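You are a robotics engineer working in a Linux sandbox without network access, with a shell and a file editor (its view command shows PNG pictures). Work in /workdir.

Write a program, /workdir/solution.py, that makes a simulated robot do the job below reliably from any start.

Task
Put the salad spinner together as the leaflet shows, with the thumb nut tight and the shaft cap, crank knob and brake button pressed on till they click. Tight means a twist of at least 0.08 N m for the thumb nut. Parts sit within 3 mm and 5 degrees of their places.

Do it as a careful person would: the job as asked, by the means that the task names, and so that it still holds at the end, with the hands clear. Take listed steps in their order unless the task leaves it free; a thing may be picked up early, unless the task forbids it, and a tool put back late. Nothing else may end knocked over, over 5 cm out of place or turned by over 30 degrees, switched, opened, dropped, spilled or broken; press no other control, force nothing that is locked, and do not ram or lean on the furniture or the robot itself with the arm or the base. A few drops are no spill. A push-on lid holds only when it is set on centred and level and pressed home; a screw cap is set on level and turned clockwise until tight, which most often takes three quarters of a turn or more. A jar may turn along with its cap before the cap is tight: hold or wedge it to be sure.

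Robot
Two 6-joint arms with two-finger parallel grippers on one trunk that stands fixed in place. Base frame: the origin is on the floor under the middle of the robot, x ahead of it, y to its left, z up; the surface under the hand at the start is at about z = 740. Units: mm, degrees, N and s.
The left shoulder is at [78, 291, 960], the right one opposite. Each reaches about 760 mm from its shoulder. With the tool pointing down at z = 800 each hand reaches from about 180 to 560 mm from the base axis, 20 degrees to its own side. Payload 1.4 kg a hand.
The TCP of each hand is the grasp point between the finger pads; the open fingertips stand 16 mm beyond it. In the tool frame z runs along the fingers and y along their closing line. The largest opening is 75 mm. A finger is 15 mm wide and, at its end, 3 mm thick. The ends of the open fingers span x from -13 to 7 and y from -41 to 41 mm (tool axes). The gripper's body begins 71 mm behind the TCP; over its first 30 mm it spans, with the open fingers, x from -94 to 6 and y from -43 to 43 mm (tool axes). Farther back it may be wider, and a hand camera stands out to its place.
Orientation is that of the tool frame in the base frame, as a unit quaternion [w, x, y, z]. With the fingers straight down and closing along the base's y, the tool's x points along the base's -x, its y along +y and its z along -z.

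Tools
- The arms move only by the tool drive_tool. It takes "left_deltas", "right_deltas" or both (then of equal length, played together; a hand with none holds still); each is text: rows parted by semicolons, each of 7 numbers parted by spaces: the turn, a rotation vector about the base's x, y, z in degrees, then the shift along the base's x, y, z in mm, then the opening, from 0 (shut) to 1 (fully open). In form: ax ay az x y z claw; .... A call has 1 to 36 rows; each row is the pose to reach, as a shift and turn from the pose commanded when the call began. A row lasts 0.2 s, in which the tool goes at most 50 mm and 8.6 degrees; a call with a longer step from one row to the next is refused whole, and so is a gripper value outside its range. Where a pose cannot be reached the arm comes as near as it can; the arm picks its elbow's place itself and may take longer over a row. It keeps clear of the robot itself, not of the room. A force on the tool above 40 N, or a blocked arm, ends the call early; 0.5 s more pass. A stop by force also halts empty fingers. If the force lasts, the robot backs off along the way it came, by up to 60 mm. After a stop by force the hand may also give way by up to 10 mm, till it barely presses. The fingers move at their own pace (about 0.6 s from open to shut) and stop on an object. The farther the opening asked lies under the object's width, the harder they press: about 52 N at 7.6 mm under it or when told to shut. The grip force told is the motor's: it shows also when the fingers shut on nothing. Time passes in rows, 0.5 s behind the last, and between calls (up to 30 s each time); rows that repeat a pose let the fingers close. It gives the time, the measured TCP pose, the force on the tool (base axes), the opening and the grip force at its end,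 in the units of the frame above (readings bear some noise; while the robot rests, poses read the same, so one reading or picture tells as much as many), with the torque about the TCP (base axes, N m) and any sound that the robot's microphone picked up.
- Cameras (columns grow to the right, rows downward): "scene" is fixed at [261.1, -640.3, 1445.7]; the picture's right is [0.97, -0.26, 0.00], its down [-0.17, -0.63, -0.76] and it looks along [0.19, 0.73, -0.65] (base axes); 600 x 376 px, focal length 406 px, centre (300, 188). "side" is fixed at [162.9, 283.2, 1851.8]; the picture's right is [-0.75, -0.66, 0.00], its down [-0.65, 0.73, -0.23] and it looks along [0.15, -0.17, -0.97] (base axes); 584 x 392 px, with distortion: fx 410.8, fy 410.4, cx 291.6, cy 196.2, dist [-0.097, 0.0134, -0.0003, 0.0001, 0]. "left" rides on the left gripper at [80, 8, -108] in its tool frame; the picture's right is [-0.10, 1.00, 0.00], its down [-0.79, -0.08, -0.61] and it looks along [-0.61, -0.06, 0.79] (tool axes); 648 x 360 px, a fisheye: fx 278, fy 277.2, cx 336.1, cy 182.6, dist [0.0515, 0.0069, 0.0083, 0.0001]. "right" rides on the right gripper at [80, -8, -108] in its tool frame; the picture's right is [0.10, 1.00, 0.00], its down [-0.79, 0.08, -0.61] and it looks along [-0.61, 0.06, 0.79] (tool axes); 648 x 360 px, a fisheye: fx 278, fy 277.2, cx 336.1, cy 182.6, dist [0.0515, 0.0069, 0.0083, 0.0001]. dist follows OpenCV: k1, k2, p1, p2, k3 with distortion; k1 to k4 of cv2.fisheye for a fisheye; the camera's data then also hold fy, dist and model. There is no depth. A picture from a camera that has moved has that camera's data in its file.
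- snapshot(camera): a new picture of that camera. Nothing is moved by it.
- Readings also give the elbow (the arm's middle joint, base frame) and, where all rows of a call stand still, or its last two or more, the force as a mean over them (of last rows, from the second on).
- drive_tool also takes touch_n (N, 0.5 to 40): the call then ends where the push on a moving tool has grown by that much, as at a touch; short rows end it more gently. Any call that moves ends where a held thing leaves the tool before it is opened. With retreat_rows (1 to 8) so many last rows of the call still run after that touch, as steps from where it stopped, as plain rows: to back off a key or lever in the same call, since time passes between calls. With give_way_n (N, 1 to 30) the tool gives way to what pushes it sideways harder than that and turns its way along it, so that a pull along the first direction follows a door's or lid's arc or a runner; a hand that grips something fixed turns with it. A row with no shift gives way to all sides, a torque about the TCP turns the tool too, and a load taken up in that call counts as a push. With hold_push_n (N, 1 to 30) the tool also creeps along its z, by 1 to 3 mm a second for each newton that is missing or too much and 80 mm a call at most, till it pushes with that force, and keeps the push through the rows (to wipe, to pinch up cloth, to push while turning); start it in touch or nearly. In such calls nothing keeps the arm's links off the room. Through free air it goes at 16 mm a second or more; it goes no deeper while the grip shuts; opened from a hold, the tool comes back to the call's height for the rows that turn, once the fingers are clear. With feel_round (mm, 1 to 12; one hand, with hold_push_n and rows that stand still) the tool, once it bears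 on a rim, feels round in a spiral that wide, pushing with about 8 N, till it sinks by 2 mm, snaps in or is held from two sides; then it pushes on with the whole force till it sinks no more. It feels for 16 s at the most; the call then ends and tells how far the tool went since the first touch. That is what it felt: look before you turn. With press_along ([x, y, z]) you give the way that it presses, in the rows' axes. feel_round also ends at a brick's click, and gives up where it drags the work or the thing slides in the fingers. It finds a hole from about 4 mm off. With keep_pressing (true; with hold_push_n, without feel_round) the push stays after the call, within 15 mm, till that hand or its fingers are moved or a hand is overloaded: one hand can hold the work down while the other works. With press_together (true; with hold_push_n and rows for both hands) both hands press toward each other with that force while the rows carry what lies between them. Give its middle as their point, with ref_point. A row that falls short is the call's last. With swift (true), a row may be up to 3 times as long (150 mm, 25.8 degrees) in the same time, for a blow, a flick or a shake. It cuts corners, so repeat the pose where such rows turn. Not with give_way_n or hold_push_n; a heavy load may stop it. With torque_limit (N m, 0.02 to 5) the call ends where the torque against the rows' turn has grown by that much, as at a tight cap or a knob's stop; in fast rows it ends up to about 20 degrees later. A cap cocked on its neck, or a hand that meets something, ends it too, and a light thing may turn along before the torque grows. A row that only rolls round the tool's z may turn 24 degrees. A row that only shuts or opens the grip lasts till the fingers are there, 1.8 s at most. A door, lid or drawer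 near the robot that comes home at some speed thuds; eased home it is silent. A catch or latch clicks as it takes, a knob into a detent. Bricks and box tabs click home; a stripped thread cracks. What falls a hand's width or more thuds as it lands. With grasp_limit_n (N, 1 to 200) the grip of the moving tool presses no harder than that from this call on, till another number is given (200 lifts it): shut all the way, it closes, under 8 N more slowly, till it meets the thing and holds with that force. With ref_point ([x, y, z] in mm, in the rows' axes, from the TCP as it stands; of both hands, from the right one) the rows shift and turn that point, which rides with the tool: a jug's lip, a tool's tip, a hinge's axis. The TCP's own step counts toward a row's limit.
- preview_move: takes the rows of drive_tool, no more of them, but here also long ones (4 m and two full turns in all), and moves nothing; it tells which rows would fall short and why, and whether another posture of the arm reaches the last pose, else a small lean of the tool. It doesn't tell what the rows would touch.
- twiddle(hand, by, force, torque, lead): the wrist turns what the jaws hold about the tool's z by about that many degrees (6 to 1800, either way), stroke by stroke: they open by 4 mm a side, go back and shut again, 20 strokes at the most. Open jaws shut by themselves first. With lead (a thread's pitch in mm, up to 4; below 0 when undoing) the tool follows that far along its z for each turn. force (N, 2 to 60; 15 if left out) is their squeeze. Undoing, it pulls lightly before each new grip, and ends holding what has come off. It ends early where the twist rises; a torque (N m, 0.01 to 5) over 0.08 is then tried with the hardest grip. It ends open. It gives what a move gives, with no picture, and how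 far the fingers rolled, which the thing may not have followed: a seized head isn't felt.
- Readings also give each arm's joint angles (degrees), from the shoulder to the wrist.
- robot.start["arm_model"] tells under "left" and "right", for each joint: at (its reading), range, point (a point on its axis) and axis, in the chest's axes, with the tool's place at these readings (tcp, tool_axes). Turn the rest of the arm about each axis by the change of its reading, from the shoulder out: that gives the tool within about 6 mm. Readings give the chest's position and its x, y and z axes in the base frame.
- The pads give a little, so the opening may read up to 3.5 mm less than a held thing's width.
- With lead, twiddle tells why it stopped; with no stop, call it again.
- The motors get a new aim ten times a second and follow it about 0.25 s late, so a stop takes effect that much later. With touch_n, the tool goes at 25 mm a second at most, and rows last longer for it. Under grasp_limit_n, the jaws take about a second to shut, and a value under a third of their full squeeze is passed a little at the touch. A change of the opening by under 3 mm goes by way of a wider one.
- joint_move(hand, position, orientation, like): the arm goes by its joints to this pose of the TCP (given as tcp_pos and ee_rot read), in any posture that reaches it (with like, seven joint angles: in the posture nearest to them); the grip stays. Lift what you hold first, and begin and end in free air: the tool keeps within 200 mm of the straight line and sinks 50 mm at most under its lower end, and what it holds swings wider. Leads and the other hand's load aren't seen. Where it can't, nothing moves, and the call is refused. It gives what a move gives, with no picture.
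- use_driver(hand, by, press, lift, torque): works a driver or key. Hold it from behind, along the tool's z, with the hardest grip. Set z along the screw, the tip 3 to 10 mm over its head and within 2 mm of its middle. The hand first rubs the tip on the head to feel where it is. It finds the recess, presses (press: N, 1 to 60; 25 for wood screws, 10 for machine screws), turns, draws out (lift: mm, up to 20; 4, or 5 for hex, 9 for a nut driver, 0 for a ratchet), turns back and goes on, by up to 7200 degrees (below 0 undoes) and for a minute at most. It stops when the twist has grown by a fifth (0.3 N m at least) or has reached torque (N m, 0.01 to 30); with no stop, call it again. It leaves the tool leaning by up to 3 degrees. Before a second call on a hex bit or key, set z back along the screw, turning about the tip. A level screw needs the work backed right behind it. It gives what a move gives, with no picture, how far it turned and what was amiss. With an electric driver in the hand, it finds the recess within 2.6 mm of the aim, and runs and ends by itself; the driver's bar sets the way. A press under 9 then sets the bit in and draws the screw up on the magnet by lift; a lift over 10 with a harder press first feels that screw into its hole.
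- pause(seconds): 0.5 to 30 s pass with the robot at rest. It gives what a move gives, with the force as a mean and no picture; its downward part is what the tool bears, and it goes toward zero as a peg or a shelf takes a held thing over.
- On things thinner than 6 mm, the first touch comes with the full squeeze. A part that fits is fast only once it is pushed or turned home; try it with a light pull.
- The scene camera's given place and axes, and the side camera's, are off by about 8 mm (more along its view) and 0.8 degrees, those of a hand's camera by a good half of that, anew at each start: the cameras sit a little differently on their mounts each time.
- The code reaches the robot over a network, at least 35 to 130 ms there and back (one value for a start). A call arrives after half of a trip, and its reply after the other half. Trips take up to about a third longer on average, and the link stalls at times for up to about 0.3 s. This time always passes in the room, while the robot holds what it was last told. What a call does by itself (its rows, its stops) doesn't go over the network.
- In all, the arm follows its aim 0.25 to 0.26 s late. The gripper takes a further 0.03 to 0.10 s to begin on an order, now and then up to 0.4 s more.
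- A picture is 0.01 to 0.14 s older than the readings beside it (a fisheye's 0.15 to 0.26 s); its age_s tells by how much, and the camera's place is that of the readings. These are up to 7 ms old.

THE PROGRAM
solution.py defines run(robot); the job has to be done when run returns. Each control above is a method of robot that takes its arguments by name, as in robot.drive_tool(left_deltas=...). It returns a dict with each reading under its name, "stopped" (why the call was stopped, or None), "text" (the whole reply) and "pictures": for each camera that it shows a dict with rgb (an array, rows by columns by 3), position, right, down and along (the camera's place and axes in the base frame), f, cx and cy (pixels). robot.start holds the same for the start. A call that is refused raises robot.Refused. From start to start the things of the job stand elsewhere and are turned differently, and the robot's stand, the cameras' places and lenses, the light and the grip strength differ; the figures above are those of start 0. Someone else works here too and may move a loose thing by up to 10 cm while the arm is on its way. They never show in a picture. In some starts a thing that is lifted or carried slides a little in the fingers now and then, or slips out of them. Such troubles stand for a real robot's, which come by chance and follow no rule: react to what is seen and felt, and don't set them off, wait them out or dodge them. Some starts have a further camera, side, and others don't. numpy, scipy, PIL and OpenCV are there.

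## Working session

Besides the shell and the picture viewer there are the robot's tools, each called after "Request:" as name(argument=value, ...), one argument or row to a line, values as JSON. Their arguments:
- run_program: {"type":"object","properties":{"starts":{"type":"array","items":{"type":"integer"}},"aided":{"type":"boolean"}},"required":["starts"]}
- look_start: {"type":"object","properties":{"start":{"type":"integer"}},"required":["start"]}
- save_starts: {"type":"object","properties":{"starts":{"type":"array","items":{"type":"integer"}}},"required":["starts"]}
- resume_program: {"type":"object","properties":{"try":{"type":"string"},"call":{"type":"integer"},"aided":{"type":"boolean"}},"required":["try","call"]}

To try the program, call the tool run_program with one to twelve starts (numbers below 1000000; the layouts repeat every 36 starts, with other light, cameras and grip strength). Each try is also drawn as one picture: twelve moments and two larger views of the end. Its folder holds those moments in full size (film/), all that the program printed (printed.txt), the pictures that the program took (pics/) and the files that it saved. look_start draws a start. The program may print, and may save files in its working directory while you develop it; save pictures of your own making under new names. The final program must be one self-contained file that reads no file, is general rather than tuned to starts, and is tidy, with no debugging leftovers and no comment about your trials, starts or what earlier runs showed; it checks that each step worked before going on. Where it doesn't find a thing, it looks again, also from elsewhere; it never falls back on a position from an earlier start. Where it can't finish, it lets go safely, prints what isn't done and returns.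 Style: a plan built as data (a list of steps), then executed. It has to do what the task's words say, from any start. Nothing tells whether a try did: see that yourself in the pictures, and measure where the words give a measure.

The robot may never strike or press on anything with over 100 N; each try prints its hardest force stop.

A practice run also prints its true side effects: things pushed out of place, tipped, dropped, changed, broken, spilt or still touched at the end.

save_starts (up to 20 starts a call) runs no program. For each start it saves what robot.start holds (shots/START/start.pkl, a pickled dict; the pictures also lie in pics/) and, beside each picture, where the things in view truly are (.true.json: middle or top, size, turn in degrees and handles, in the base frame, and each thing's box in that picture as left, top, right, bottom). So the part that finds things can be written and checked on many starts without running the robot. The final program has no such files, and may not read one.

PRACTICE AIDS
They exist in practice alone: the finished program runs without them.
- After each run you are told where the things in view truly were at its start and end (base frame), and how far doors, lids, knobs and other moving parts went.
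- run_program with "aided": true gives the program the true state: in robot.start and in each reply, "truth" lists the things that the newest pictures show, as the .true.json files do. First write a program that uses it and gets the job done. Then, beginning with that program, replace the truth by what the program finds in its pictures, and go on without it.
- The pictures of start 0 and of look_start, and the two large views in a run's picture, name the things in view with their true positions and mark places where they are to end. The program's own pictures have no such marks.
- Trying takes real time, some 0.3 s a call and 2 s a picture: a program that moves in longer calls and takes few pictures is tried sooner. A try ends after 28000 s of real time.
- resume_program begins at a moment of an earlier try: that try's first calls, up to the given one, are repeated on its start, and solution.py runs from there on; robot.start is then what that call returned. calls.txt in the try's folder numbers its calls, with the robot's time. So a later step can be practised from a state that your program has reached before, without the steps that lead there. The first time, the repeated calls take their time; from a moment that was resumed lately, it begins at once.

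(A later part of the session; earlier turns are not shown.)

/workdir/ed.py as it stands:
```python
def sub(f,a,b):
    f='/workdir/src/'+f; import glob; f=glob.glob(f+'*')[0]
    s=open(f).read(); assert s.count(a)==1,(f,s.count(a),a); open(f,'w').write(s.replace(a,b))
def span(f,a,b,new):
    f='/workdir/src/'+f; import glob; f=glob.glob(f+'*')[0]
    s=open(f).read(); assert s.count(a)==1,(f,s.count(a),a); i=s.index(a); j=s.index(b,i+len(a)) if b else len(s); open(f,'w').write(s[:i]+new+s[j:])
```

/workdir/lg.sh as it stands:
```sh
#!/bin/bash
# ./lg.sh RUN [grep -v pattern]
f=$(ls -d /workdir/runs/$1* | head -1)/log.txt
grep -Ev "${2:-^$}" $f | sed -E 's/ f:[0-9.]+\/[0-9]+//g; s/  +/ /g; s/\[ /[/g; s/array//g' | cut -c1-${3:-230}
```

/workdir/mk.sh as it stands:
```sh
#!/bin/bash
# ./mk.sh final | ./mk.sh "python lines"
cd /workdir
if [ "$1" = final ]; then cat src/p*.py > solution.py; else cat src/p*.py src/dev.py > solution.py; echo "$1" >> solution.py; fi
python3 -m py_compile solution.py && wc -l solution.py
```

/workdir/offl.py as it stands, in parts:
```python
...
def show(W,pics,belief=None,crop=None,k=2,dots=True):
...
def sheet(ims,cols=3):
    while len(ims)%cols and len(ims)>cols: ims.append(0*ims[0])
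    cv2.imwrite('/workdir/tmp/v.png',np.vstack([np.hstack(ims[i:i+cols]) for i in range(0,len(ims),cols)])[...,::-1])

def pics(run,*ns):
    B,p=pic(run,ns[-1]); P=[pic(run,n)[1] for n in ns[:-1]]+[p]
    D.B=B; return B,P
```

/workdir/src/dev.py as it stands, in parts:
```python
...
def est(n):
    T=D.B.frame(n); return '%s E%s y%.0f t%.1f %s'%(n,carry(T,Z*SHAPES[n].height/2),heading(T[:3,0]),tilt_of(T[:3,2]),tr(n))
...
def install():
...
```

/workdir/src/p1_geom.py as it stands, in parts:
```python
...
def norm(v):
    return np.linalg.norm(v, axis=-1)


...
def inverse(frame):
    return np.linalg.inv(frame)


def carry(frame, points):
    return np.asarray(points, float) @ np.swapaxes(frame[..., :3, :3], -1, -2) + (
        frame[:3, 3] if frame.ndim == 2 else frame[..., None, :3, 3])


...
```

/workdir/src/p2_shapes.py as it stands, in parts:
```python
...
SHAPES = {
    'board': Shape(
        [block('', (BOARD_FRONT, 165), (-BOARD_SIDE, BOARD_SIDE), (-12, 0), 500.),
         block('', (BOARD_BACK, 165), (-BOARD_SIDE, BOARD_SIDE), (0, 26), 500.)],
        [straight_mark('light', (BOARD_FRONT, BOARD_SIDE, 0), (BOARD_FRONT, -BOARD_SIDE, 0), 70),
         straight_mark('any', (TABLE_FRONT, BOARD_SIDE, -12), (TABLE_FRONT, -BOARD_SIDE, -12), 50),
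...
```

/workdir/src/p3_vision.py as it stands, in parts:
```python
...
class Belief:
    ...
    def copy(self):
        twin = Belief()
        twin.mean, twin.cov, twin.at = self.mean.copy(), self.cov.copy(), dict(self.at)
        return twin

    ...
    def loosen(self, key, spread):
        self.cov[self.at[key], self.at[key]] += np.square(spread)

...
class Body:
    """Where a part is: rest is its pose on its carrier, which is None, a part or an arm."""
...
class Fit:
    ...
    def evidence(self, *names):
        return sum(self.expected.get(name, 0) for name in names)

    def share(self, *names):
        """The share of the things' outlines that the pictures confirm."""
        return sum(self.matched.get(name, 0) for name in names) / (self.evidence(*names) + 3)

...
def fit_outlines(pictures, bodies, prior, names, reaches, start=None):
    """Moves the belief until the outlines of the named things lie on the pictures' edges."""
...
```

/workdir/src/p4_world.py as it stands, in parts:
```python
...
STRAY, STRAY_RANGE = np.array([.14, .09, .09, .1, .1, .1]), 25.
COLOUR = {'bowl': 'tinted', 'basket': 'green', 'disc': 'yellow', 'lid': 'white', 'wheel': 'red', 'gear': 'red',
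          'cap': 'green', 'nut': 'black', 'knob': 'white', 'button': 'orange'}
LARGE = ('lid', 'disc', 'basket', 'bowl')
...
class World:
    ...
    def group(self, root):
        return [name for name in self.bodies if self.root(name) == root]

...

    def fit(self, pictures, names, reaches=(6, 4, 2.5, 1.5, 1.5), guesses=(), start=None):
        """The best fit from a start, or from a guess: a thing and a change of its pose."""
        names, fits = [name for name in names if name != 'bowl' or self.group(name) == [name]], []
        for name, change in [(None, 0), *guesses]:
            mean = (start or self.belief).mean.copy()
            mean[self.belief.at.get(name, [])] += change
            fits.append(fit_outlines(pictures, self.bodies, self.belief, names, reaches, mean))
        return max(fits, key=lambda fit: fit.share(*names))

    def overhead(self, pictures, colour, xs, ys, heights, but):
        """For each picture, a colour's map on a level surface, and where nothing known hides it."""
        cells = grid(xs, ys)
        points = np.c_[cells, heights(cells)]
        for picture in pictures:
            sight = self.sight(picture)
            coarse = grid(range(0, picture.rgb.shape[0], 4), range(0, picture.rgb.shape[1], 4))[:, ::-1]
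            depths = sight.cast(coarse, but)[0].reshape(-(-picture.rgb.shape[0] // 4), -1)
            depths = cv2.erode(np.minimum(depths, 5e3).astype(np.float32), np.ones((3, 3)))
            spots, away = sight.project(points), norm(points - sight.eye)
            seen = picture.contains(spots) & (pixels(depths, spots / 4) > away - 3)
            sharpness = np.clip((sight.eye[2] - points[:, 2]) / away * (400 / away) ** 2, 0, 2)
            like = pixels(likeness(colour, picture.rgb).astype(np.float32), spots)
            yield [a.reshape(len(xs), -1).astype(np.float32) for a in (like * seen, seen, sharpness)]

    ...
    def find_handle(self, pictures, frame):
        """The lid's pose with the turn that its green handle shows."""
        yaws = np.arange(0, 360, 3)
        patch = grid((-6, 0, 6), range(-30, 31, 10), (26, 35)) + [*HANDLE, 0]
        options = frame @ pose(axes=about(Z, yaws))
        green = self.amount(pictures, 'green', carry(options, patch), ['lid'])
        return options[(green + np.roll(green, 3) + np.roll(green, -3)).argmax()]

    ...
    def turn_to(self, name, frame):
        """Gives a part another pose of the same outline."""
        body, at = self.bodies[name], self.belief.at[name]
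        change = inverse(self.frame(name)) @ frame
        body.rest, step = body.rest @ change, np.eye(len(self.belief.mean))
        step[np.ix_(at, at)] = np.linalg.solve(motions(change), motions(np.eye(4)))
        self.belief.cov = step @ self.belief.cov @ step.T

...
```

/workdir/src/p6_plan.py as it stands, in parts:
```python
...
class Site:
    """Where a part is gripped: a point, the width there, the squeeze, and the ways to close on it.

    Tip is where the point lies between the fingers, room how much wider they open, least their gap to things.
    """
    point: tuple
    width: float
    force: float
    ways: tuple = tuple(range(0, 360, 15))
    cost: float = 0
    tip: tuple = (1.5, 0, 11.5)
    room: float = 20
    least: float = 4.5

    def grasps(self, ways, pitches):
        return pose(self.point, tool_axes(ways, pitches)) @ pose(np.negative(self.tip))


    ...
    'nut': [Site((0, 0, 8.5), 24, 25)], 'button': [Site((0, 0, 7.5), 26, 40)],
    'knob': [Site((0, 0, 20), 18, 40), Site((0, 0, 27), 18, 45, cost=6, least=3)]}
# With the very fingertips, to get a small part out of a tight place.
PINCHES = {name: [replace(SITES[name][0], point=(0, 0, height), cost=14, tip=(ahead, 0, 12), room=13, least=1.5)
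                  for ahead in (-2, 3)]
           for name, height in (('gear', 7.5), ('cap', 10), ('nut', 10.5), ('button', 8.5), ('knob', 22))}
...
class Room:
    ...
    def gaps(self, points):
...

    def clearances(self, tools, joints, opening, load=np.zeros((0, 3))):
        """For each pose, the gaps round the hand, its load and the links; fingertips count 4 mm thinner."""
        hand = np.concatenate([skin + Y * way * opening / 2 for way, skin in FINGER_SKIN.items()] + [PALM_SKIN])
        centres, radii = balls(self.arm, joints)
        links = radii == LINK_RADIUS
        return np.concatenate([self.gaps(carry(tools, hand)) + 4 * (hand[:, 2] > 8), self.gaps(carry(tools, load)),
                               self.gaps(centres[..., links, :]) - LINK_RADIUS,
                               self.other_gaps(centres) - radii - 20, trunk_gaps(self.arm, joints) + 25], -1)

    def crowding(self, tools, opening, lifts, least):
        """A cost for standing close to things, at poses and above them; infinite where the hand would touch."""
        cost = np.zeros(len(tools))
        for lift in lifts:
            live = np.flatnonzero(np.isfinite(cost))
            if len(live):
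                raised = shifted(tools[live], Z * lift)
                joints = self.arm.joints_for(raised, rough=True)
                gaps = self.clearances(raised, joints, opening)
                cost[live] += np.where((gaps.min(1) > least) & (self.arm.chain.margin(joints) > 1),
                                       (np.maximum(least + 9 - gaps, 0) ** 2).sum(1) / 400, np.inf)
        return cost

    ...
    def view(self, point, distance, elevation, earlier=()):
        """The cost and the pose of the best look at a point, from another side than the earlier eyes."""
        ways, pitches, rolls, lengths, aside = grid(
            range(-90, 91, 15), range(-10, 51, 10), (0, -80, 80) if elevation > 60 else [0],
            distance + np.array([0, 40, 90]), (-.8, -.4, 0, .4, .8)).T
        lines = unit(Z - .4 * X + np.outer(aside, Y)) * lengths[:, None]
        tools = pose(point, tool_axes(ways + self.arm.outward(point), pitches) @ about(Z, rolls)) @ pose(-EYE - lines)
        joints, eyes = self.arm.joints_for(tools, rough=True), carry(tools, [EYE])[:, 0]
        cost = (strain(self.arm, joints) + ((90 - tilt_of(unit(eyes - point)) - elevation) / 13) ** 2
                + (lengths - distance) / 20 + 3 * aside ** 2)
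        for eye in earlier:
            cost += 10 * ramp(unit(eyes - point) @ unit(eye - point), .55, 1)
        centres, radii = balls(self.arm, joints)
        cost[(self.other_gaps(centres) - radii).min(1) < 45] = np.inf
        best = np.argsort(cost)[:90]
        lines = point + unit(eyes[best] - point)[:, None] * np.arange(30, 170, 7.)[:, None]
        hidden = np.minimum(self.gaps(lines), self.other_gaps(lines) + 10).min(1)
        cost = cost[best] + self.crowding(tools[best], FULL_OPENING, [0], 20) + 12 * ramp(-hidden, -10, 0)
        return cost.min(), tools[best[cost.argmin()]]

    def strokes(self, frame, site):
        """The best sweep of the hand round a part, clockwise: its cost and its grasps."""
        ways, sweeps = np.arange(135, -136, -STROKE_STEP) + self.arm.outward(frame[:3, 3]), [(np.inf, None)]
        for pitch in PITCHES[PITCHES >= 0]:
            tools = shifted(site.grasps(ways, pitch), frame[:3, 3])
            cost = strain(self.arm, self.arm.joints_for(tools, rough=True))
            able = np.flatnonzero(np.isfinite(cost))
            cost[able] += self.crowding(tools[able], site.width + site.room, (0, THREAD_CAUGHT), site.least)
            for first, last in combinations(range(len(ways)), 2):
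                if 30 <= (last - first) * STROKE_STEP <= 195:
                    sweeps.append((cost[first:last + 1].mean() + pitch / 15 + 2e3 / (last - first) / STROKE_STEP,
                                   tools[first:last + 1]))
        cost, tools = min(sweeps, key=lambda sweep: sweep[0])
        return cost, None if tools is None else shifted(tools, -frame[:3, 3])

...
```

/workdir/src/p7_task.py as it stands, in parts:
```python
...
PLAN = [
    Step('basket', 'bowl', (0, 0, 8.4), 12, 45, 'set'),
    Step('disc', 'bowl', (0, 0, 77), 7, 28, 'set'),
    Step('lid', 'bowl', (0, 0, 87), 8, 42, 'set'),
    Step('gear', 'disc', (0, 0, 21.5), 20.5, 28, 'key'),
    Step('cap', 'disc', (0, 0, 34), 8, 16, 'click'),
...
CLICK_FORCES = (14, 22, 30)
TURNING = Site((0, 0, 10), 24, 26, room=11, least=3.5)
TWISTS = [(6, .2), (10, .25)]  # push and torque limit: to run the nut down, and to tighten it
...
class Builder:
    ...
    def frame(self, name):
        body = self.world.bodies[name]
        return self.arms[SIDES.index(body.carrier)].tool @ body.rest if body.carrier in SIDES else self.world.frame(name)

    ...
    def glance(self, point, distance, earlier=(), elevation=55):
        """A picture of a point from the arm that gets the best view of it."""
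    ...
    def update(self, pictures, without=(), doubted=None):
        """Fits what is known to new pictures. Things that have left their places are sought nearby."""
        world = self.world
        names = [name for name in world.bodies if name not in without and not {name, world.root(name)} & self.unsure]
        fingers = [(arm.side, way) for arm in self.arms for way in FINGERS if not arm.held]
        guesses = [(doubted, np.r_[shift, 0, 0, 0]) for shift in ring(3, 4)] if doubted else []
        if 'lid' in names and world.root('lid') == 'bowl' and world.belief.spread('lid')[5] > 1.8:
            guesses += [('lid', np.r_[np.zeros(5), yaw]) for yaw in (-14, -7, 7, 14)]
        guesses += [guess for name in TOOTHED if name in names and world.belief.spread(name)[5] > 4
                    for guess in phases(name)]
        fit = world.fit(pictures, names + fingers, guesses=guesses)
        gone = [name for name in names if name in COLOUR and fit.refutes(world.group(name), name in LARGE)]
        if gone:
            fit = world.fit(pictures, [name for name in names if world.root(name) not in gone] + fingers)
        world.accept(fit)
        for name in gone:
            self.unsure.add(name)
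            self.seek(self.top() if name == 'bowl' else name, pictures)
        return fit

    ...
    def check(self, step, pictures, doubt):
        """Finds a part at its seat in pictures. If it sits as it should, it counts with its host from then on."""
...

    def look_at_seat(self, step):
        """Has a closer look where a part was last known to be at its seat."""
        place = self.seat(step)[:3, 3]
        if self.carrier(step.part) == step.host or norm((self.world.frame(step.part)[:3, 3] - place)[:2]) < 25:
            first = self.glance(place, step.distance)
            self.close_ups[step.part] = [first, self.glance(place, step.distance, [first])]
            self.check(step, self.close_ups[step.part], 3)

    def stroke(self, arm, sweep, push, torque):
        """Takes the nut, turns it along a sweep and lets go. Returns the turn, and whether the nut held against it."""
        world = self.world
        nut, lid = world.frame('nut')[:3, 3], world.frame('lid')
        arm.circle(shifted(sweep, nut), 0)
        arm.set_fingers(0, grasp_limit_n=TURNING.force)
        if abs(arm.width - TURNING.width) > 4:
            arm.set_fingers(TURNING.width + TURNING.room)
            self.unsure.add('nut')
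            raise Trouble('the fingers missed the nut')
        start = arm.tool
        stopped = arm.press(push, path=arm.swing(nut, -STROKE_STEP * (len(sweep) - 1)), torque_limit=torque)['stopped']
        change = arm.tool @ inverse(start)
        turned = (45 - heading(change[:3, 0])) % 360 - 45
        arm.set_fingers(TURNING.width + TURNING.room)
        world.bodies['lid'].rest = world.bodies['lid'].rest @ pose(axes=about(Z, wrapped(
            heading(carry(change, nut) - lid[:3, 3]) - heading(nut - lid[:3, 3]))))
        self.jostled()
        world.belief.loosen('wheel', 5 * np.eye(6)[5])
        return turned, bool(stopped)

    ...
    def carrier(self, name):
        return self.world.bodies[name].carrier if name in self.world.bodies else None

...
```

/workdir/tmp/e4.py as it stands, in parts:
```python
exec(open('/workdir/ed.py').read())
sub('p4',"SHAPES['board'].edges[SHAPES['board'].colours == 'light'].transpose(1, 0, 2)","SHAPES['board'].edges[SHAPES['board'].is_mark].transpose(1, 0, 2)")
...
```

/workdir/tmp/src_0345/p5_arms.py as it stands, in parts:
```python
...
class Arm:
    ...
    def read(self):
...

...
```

```bash
cd /workdir && python3 - <<'E'
exec(open('/workdir/ed.py').read())
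sub('p6',"room how much wider they open, least their gap to things.","room how much wider they open, and brush how much\n    nearer than usual they may come to other things.")
sub('p6',"    least: float = 4.5\n","    brush: float = 0\n")
sub('p6',"cost=6, least=3)","cost=6, brush=1.5)")
sub('p6',"room=13, least=1.5)\n                  for ahead in (-2, 3)]","room=13, brush=4)\n                  for ahead in (-2.5, 3)]")
sub('p7',"room=11, least=3.5)","room=11, brush=1)")
sub('p6',"def clearances(self, tools, joints, opening, load=np.zeros((0, 3))):","def clearances(self, tools, joints, opening, load=np.zeros((0, 3)), brush=0):")
sub('p6',"""        return np.concatenate([self.gaps(carry(tools, hand)) + 4 * (hand[:, 2] > 8), self.gaps(carry(tools, load)),""",
"""        leeway = 4 * (hand[:, 2] > 8) + brush * (hand[:, 2] > -20)
        return np.concatenate([self.gaps(carry(tools, hand)) + leeway, self.gaps(carry(tools, load)),""")
sub('p6',"def crowding(self, tools, opening, lifts, least):","def crowding(self, tools, opening, lifts, brush, least=4.5):")
sub('p6',"gaps = self.clearances(raised, joints, opening)","gaps = self.clearances(raised, joints, opening, brush=brush)")
sub('p6',"[0], 20)","[0], 0, 20)")
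f='/workdir/src/p6_plan.py'; s=open(f).read(); s=s.replace("site.least","site.brush"); open(f,'w').write(s)
sub('p4',"    def overhead(self,",'''    def refit(self, pictures, names):
        """A fit that allows for the cameras being much farther off than usual."""
        prior = self.belief.copy()
        for picture in pictures:
            prior.loosen(picture.stances[picture.side].stray, 6 * STRAY)
        return fit_outlines(pictures, self.bodies, prior, self.outlined(names), (16, 12, 9, 6, 4, 2.5, 1.5, 1.5))

    def overhead(self,''')
sub('p4',"""        names, fits = [name for name in names if name != 'bowl' or self.group(name) == [name]], []
""","""        names, fits = self.outlined(names), []
""")
sub('p4',"    def fit(self, pictures,",'''    def outlined(self, names):
        """The clear bowl's outline is of use only while it is empty."""
        return [name for name in names if name != 'bowl' or self.group(name) == [name]]

    def fit(self, pictures,''')
sub('p7',"""        gone = [name for name in names if name in COLOUR""","""        if fit.evidence(*names) > 60 and fit.share(*names) < .6:
            wide = world.refit(pictures, names + fingers)
            fit = wide if wide.share(*names) > fit.share(*names) + .1 else fit
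        gone = [name for name in names if name in COLOUR""")
E
python3 dry.py 22 13 11 | cut -c1-230; ./lg.sh 029 "update" 200 | awk 'NR%3==0' | head -40; grep -n "TROUBLE" -A14 runs/030*/log.txt | cut -c1-220 | tail -60
```

```text
22 bowl [442. 162.] basket:L0/8 disc:L2/8 lid:L3/16(st418) gear:l*14*32>L4/16 cap:R4/37 wheel:L3/16 nut:L1/8(195/0) knob:L2/31 button:l*14*34>L3/16
13 bowl [442.  12.] basket:L0/8 disc:L2/8 lid:R2/16(st432) gear:l*14*104>l13>L3/16 cap:R3/16 wheel:R3/16 nut:R3/16(195/8) knob:L1/24 button:L5/31
11 bowl [542. 112.] basket:L0/16 disc:L2/16 lid:R13/42(st557) gear:L4/24 cap:r*14*38>L3/24 wheel:L6/31 nut:L3/31(135/51) knob:L8/47 button:L3/16
[24 58s] search basket 12 [(0.78, ([499., 228., 752.])), (0.46, ([352., 618., 752.]))]
[24 62s] search wheel 12 [(0.89, ([331., -438., 740.])), (0.27, ([589., 609., 740.]))]
[24 66s] choose gear 0.42 lead 0.40
[24 67s] search nut 12 [(0.72, ([287., -248., 752.])), (0.31, ([281., -50., 740.]))]
[24 68s] choose knob 0.79 lead 0.80
[24 69s] lid E[490.9 -225.9 773.3] y-90 t0.2 T[487, -223, 773] y-90 t0
[24 69s] bowl E[496.7 9.9 799.6] y-0 t0.2 T[492, 12, 799] y-90 t0
[24 69s] gear E[278.8 181.1 757.5] y-5 t0.1 T[274, 182, 753] y-19 t44
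[24 69s] knob E[349.8 -273.3 768. ] y-0 t0.2 T[346, -271, 768] y84 t0
[24 69s] move basket left last cost 0.85 site (0, 0, 42) pick [10. 42. 91. 28. 88. -5.] pitch 24 goal [497. 10. 761.] [33. 54. 65. 41. 88. -5.] pitch 24 tilt 0 yaw -23
[34 109s] took basket E[511.3 215.2 832.9] y-0 t1.2 T[504, 217, 834] y-90 t1 w 20.30
[42 142s] settled [-0.7 0.5 -0.3] trim [-0.08 -0.48 -0.62 0.02 -0.22 -0.17]
[46 157s] press 3 {} off [0.5 0.1 -0.3] F [-0.4, -0.1, 4.1] w 20.30 T[492, 11, 798] y-113 t0
[51 167s] == checkpoint disc call 51
[61 198s] fingers 0 10.90 tool [333.7 430. 779.8]
[68 226s] in hand disc E[493.9 8.6 880.9] y-98 t0.2 T[489, 11, 881] y111 t0 miss [-2.4 -1.1 30.8] | bowl E[496.2 9.7 799.7] y-0 t0.2 T[492, 12, 799] y-90 t0
[75 248s] press 3 {} off [-0. 0.3 0.6] F [-0.7, -0.7, 2.8] w 10.90 T[491, 12, 850] y111 t0
[80 256s] == checkpoint lid call 80
[90 280s] fingers 0 7.50 tool [488.2 -272.3 783.2]
[97 304s] in hand lid E[492.2 7.9 896.4] y-129 t1.3 T[488, 9, 896] y-127 t2 miss [-4.7 -2.2 35.9] | bowl E[496.7 9.6 799.8] y-0 t0.2 T[492, 12, 799] y-90 t0
[102 319s] settled [-0.1 -0.5 -1.6] trim [-0.04 -0.49 -0.02 -0.67 -0.09 0.06]
[109 343s] press 3 {} off [-0. 1.2 0.4] F [1.5, 1.1, 0.8] w 7.50 T[493, 12, 860] y-127 t0
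[114 352s] == checkpoint gear call 114
[123 377s] move gear right last cost 5.87 site (0, 0, 7.5) pick [73. 56. 72. 39. 93. -101.] pitch 11 goal [497. 9. 853.] [37. 37. 86. 19. 95. 6.] pitch 37 tilt 0 yaw 44
[129 400s] move gear right last cost 13.87 site (0, 0, 7.5) pick [73. 56. 72. 39. 93. -101.] pitch 11 goal [497. 9. 853.] [37. 37. 86. 19. 95. 6.] pitch 37 tilt 0 yaw 44
[131 402s] move gear left last cost 14.16 site (0, 0, 7.5) pick [33. 20. 137. 19. 105. 23.] pitch 17 goal [497. 9. 853.] [46. 53. 63. 60. 117. -108.] pitch 28 tilt 0 yaw 44
[143 434s] TROUBLE the left arm did not get through
[151 456s] TROUBLE the right arm did not get through
[164 488s] reply ["left hand out of reach, approached as far as the arm can: row 3 (row 3: the arm would meet the robot's body; short by 7.0 mm and 0.0 degrees)"]
[174 515s] choose gear 0.81 lead 0.24
[184 553s] settled [0.7 -0.6 0.5] trim [-0.08 -0.19 -0.14 0.04 -0.24 0.05]
[192 587s] watch 2 [555. 142.5 947.2] [16. 44. 55. 56. 81. -16.]
[196 605s] settled [0.1 0. -0.3] trim [-0.09 -0.04 -0.44 0.4 -0.05 -0.12]
[205 645s] press 3 {} off [1.2 0.4 7.3] F [-2.4, -1.1, 3.7] w 27.80 T[494, 13, 866] y-154 t1
[211 671s] checked disc gear E[497.8 9.9 859.1] y74 t0.4 T[493, 12, 856] y-124 t1
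[219 696s] turned over cap
[223 710s] settled [-0.1 -0.7 -0.5] trim [-0.03 -0.06 -0.27 0.16 0.09 0.05]
[236 753s] choose cap 0.73 lead 0.32
[245 790s] settled [-0.3 -0.3 0.2] trim [0.03 0.02 -0.4 0.31 0.03 -0.03]
[259 834s] choose cap 0.75 lead 0.37
77-[99 307s] located lid E[ 597.9 -189.8  773.2] y-51 t0.7 T[606, -186, 773] y-50 t0
78-[99 307s] move lid right last cost 17.46 site (46.3, 0.0, 20) pick [ -3.  68.  51.  40.  43. -62.] pitch 47 goal [638.  60. 839.] [ 33.  59.  50.  23. 106.  21.] pitch 46 tilt 1 yaw -113
79-[103 317s]   update ['r'] lid:0.90/167 disc:0.27/33 basket:0.75/89 board:0.22/48 f:0.76/31 f:0.74/31
80-[105 323s]   settled [0.  0.2 0.4] trim [-0.05 -0.16 -0.47  0.29 -0.11  0.12]
81-[107 327s]   fingers 0 7.10 tool [ 623.1 -232.7  783. ]
82-[108 331s] took lid E[ 594.5 -191.2  821.5] y-51 t1.3 T[603, -188, 819] y-50 t1 w 7.10
83-[110 351s]   reply ['stopped in row 14 (right hand): the held thing left the tool; the commanded pose is now the measured one']
84:[110 351s] TROUBLE the lid slipped out
85-[121 380s]   search disc 2 [(0.06, array([489.,  16., 752.])), (0.03, array([582., -32., 752.]))]
86-[121 380s]   update ['r', 'l'] board:0.75/35 f:0.80/31 f:0.80/31 f:0.77/31 f:0.79/31
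87:[121 380s] TROUBLE the seat is not where it was
88-[123 383s]   update ['l'] f:0.86/31 f:0.80/31
89-[123 383s]   search disc 1 [(0.01, array([616.,  76., 752.])), (0.01, array([715.,  43., 752.]))]
90-[125 387s]   update ['l'] board:0.62/12 f:0.78/31 f:0.87/31
91-[125 387s]   search disc 1 [(0.01, array([604.,  79., 752.])), (0.0, array([658., -11., 752.]))]
92-[144 427s]   update ['l', 'l', 'l', 'l', 'r', 'r', 'r', 'r'] board:0.73/397 f:0.87/124 f:0.89/124 f:0.88/124 f:0.87/124
93-[144 428s]   search disc 8 [(0.14, array([ 614., -541.,  740.])), (0.11, array([539., 122., 752.]))]
94:[144 428s] TROUBLE the bowl was not found
95-[147 433s]   update ['r'] board:0.70/23 f:0.80/31 f:0.79/31
96-[147 433s]   search disc 1 [(0.04, array([520.,  19., 752.])), (0.02, array([688., 133., 752.]))]
97-[149 436s]   update ['r'] board:0.56/35 f:0.78/31 f:0.79/31
98-[149 436s]   search disc 1 [(0.09, array([520., -20., 752.])), (0.01, array([685., 130., 752.]))]
99-[176 502s]   update ['l', 'l', 'l', 'l', 'l', 'r', 'r', 'r', 'r', 'r'] board:0.62/578 f:0.88/155 f:0.86/155 f:0.86/155 f:0.87/154
100-[176 503s]   search disc 10 [(0.2, array([ 608., -532.,  740.])), (0.1, array([ 356., -541.,  740.]))]
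101:[176 503s] TROUBLE the bowl was not found
102-[179 510s]   update ['r'] board:0.38/21 f:0.77/31 f:0.78/31
103-[179 510s]   search disc 1 [(0.04, array([522.,  16., 752.])), (0.01, array([702., 133., 752.]))]
104-[181 513s]   update ['r'] board:0.61/35 f:0.77/31 f:0.79/31
105-[181 513s]   search disc 1 [(0.09, array([519., -17., 752.])), (0.01, array([687., 130., 752.]))]
106-[203 560s]   update ['l', 'l', 'l', 'l', 'r', 'r', 'r', 'r'] board:0.71/398 f:0.85/124 f:0.90/124 f:0.88/124 f:0.88/124
107-[203 560s]   search disc 8 [(0.14, array([ 614., -541.,  740.])), (0.11, array([536., 122., 752.]))]
108:[203 560s] TROUBLE the bowl was not found
109-[206 566s]   update ['r'] board:0.51/14 f:0.79/31 f:0.79/31
110-[206 566s]   search disc 1 [(0.04, array([522.,  19., 752.])), (0.01, array([699., 133., 752.]))]
111-[208 569s]   update ['r'] board:0.58/35 f:0.77/31 f:0.77/31
112-[208 569s]   search disc 1 [(0.08, array([519., -17., 752.])), (0.01, array([684., 130., 752.]))]
113-[235 632s]   update ['l', 'l', 'l', 'l', 'l', 'r', 'r', 'r', 'r', 'r'] board:0.68/579 f:0.89/155 f:0.86/155 f:0.87/155 f:0.87/154
114-[235 633s]   search disc 10 [(0.2, array([ 608., -532.,  740.])), (0.1, array([ 356., -541.,  740.]))]
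115:[235 633s] TROUBLE the bowl was not found
116-[238 638s]   update ['r'] board:0.42/19 f:0.78/31 f:0.78/31
117-[238 638s]   search disc 1 [(0.04, array([525.,  19., 752.])), (0.02, array([693., 127., 752.]))]
118-[240 641s]   update ['r'] board:0.60/35 f:0.79/31 f:0.79/31
119-[240 641s]   search disc 1 [(0.09, array([519., -20., 752.])), (0.01, array([681., 133., 752.]))]
120-[262 686s]   update ['l', 'l', 'l', 'l', 'r', 'r', 'r', 'r'] board:0.73/394 f:0.86/124 f:0.89/124 f:0.88/124 f:0.87/124
121-[262 687s]   search disc 8 [(0.14, array([ 614., -541.,  740.])), (0.1, array([530., 122., 752.]))]
122:[262 687s] TROUBLE the bowl was not found
123-Traceback (most recent call last):
124-  File "solution.py", line 2245, in run
125-    try: (EXPERIMENT or final_run)(P)
126-         ~~~~~~~~~~~~~~~~~~~~~~~~~^^^
127-  File "solution.py", line 2119, in run
128-    builder.carry_out(left[0])
129-    ~~~~~~~~~~~~~~~~~^^^^^^^^^
130-  File "solution.py", line 2204, in guarded
131-    try: return co(B,s)
132-                ~~^^^^^
133-  File "solution.py", line 2158, in g
134-    r=f(self,*a,**k)
135-  File "solution.py", line 2098, in carry_out
136-    self.advance(step)
```

```bash
cd /workdir && python3 - <<'E'
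exec(open('/workdir/ed.py').read())
span('p7',"    def look_at_seat(self, step):","    def stroke(self",'''    def look_at_seat(self, step):
        """Has a closer look where a part was last known to be at its seat."""
        world, name, seat = self.world, step.part, self.seat(step)
        if self.carrier(name) == step.host or norm((world.frame(name) - seat)[:2, 3]) < 20 + SHAPES[name].radius / 2:
            world.bodies[name] = Body(step.host, inverse(world.frame(step.host)) @ seat)
            pictures = self.close_ups[name] = [self.glance(seat[:3, 3], step.distance)]
            pictures.append(self.glance(seat[:3, 3], step.distance, pictures))
            if name == 'lid':
                world.turn_to(name, world.find_handle(pictures, world.frame(name)))
            self.check(step, pictures, 6 if name in LARGE else 3)

''')
E
python3 - <<'E'
exec(open('/workdir/offl.py').read())
B,P=pics('030',117,121) if glob.glob('/workdir/runs/030*/p0117*') else (None,None)
print(sorted(glob.glob('/workdir/runs/030*/p01[12]*')))
E
```

```text
['/workdir/runs/030_start104/p0114_right.pkl', '/workdir/runs/030_start104/p0121_left.pkl', '/workdir/runs/030_start104/p0123_left.pkl', '/workdir/runs/030_start104/p0125_left.pkl', '/workdir/runs/030_start104/p0128_left.pkl']
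```

```bash
cd /workdir && python3 - <<'E'
exec(open('/workdir/offl.py').read())
import time
B,P=pics('030',114,121); W=B.world; step=PLAN[2]; install()
print(B.unsure,est('lid'),est('disc'))
it=iter(P); B.glance=lambda *a,**k: next(it)
t=time.time(); B.look_at_seat(step); print(B.unsure,B.carrier('lid'),est('lid'),time.time()-t)
sheet(show(W,P,k=1),2)
E
rm -f o0*.jpg
```

```text
{'cap', 'gear', 'button', 'wheel', 'knob', 'lid', 'nut'} lid E[632.4  58.  773.2] y-113 t0.0 T[642, 62, 860] y-84 t0 disc E[638.5  60.  850.3] y-83 t1.2 T[642, 62, 850] y92 t0
[114 0s]   update ['r', 'l'] disc:0.44/29 basket:0.77/61 board:0.32/32 f:0.80/31 f:0.80/31 f:0.76/31 f:0.78/31
[114 1s]   choose lid 0.64 lead 0.65
[114 1s] checked bowl lid E[637.6  59.4 860.3] y-85 t0.6 T[642, 62, 860] y-84 t0
{'cap', 'gear', 'button', 'wheel', 'knob', 'nut'} bowl lid E[637.6  59.4 860.3] y-85 t0.6 T[642, 62, 860] y-84 t0 1.0700342655181885
```

```bash
cd /workdir && ./mk.sh "MAXT=8"
```

```text
2300 solution.py
```

Request:
run_program(
  starts=[58],
  aided=true,
)

```text
start 58: the program ran to its end; ended at 1170 s after 536 calls; force stops 0; side effects: none; picture: runs/031_start58/film.png
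truly, at the start (base frame, mm): spinner basket middle [457.0, 367.0, 790.0], turned -90.0 degrees; drive disc middle [287.0, 585.0, 770.0], turned -41.0 degrees; spinner lid middle [437.0, -73.0, 773.0], turned -90.0 degrees; small gear middle [224.0, 433.0, 753.0], turned -105.0 degrees; crank wheel middle [295.0, 125.0, 764.0], turned -16.0 degrees; shaft cap middle [242.0, 267.0, 760.0], turned 176.0 degrees; thumb nut middle [271.0, -47.0, 760.0], turned -18.0 degrees; crank knob middle [389.0, -202.0, 768.0], turned 113.0 degrees; brake button middle [215.0, 183.0, 747.0], turned 68.0 degrees; spinner bowl middle [442.0, 162.0, 799.0], turned -90.0 degrees; spinner board middle [397.0, 162.0, 759.0], turned -90.0 degrees
truly, at the end (base frame, mm): spinner basket middle [443.0, 160.0, 798.0], turned -128.0 degrees; drive disc middle [443.0, 161.0, 850.0], turned -155.0 degrees; spinner lid middle [444.0, 160.0, 860.0], turned -111.0 degrees; small gear middle [443.0, 161.0, 856.0], turned -103.0 degrees; crank wheel middle [428.0, 118.0, 863.0], turned -3.0 degrees; shaft cap middle [443.0, 161.0, 871.0], turned 115.0 degrees; thumb nut middle [427.0, 118.0, 880.0], turned 15.0 degrees; crank knob middle [452.0, 116.0, 877.0], turned 163.0 degrees; brake button middle [388.0, 182.0, 857.0], turned 66.0 degrees; green napkin middle [350.0, 833.0, 760.0], its own corners [[371.0, 818.0, 740.0], [333.0, 712.0, 741.0], [396.0, 793.0, 751.0], [332.0, 977.0, 741.0]], 18% lying open
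button: the hand does not get to the button
The salad spinner is put together.
calls 536 pics 108 real 1752s
```

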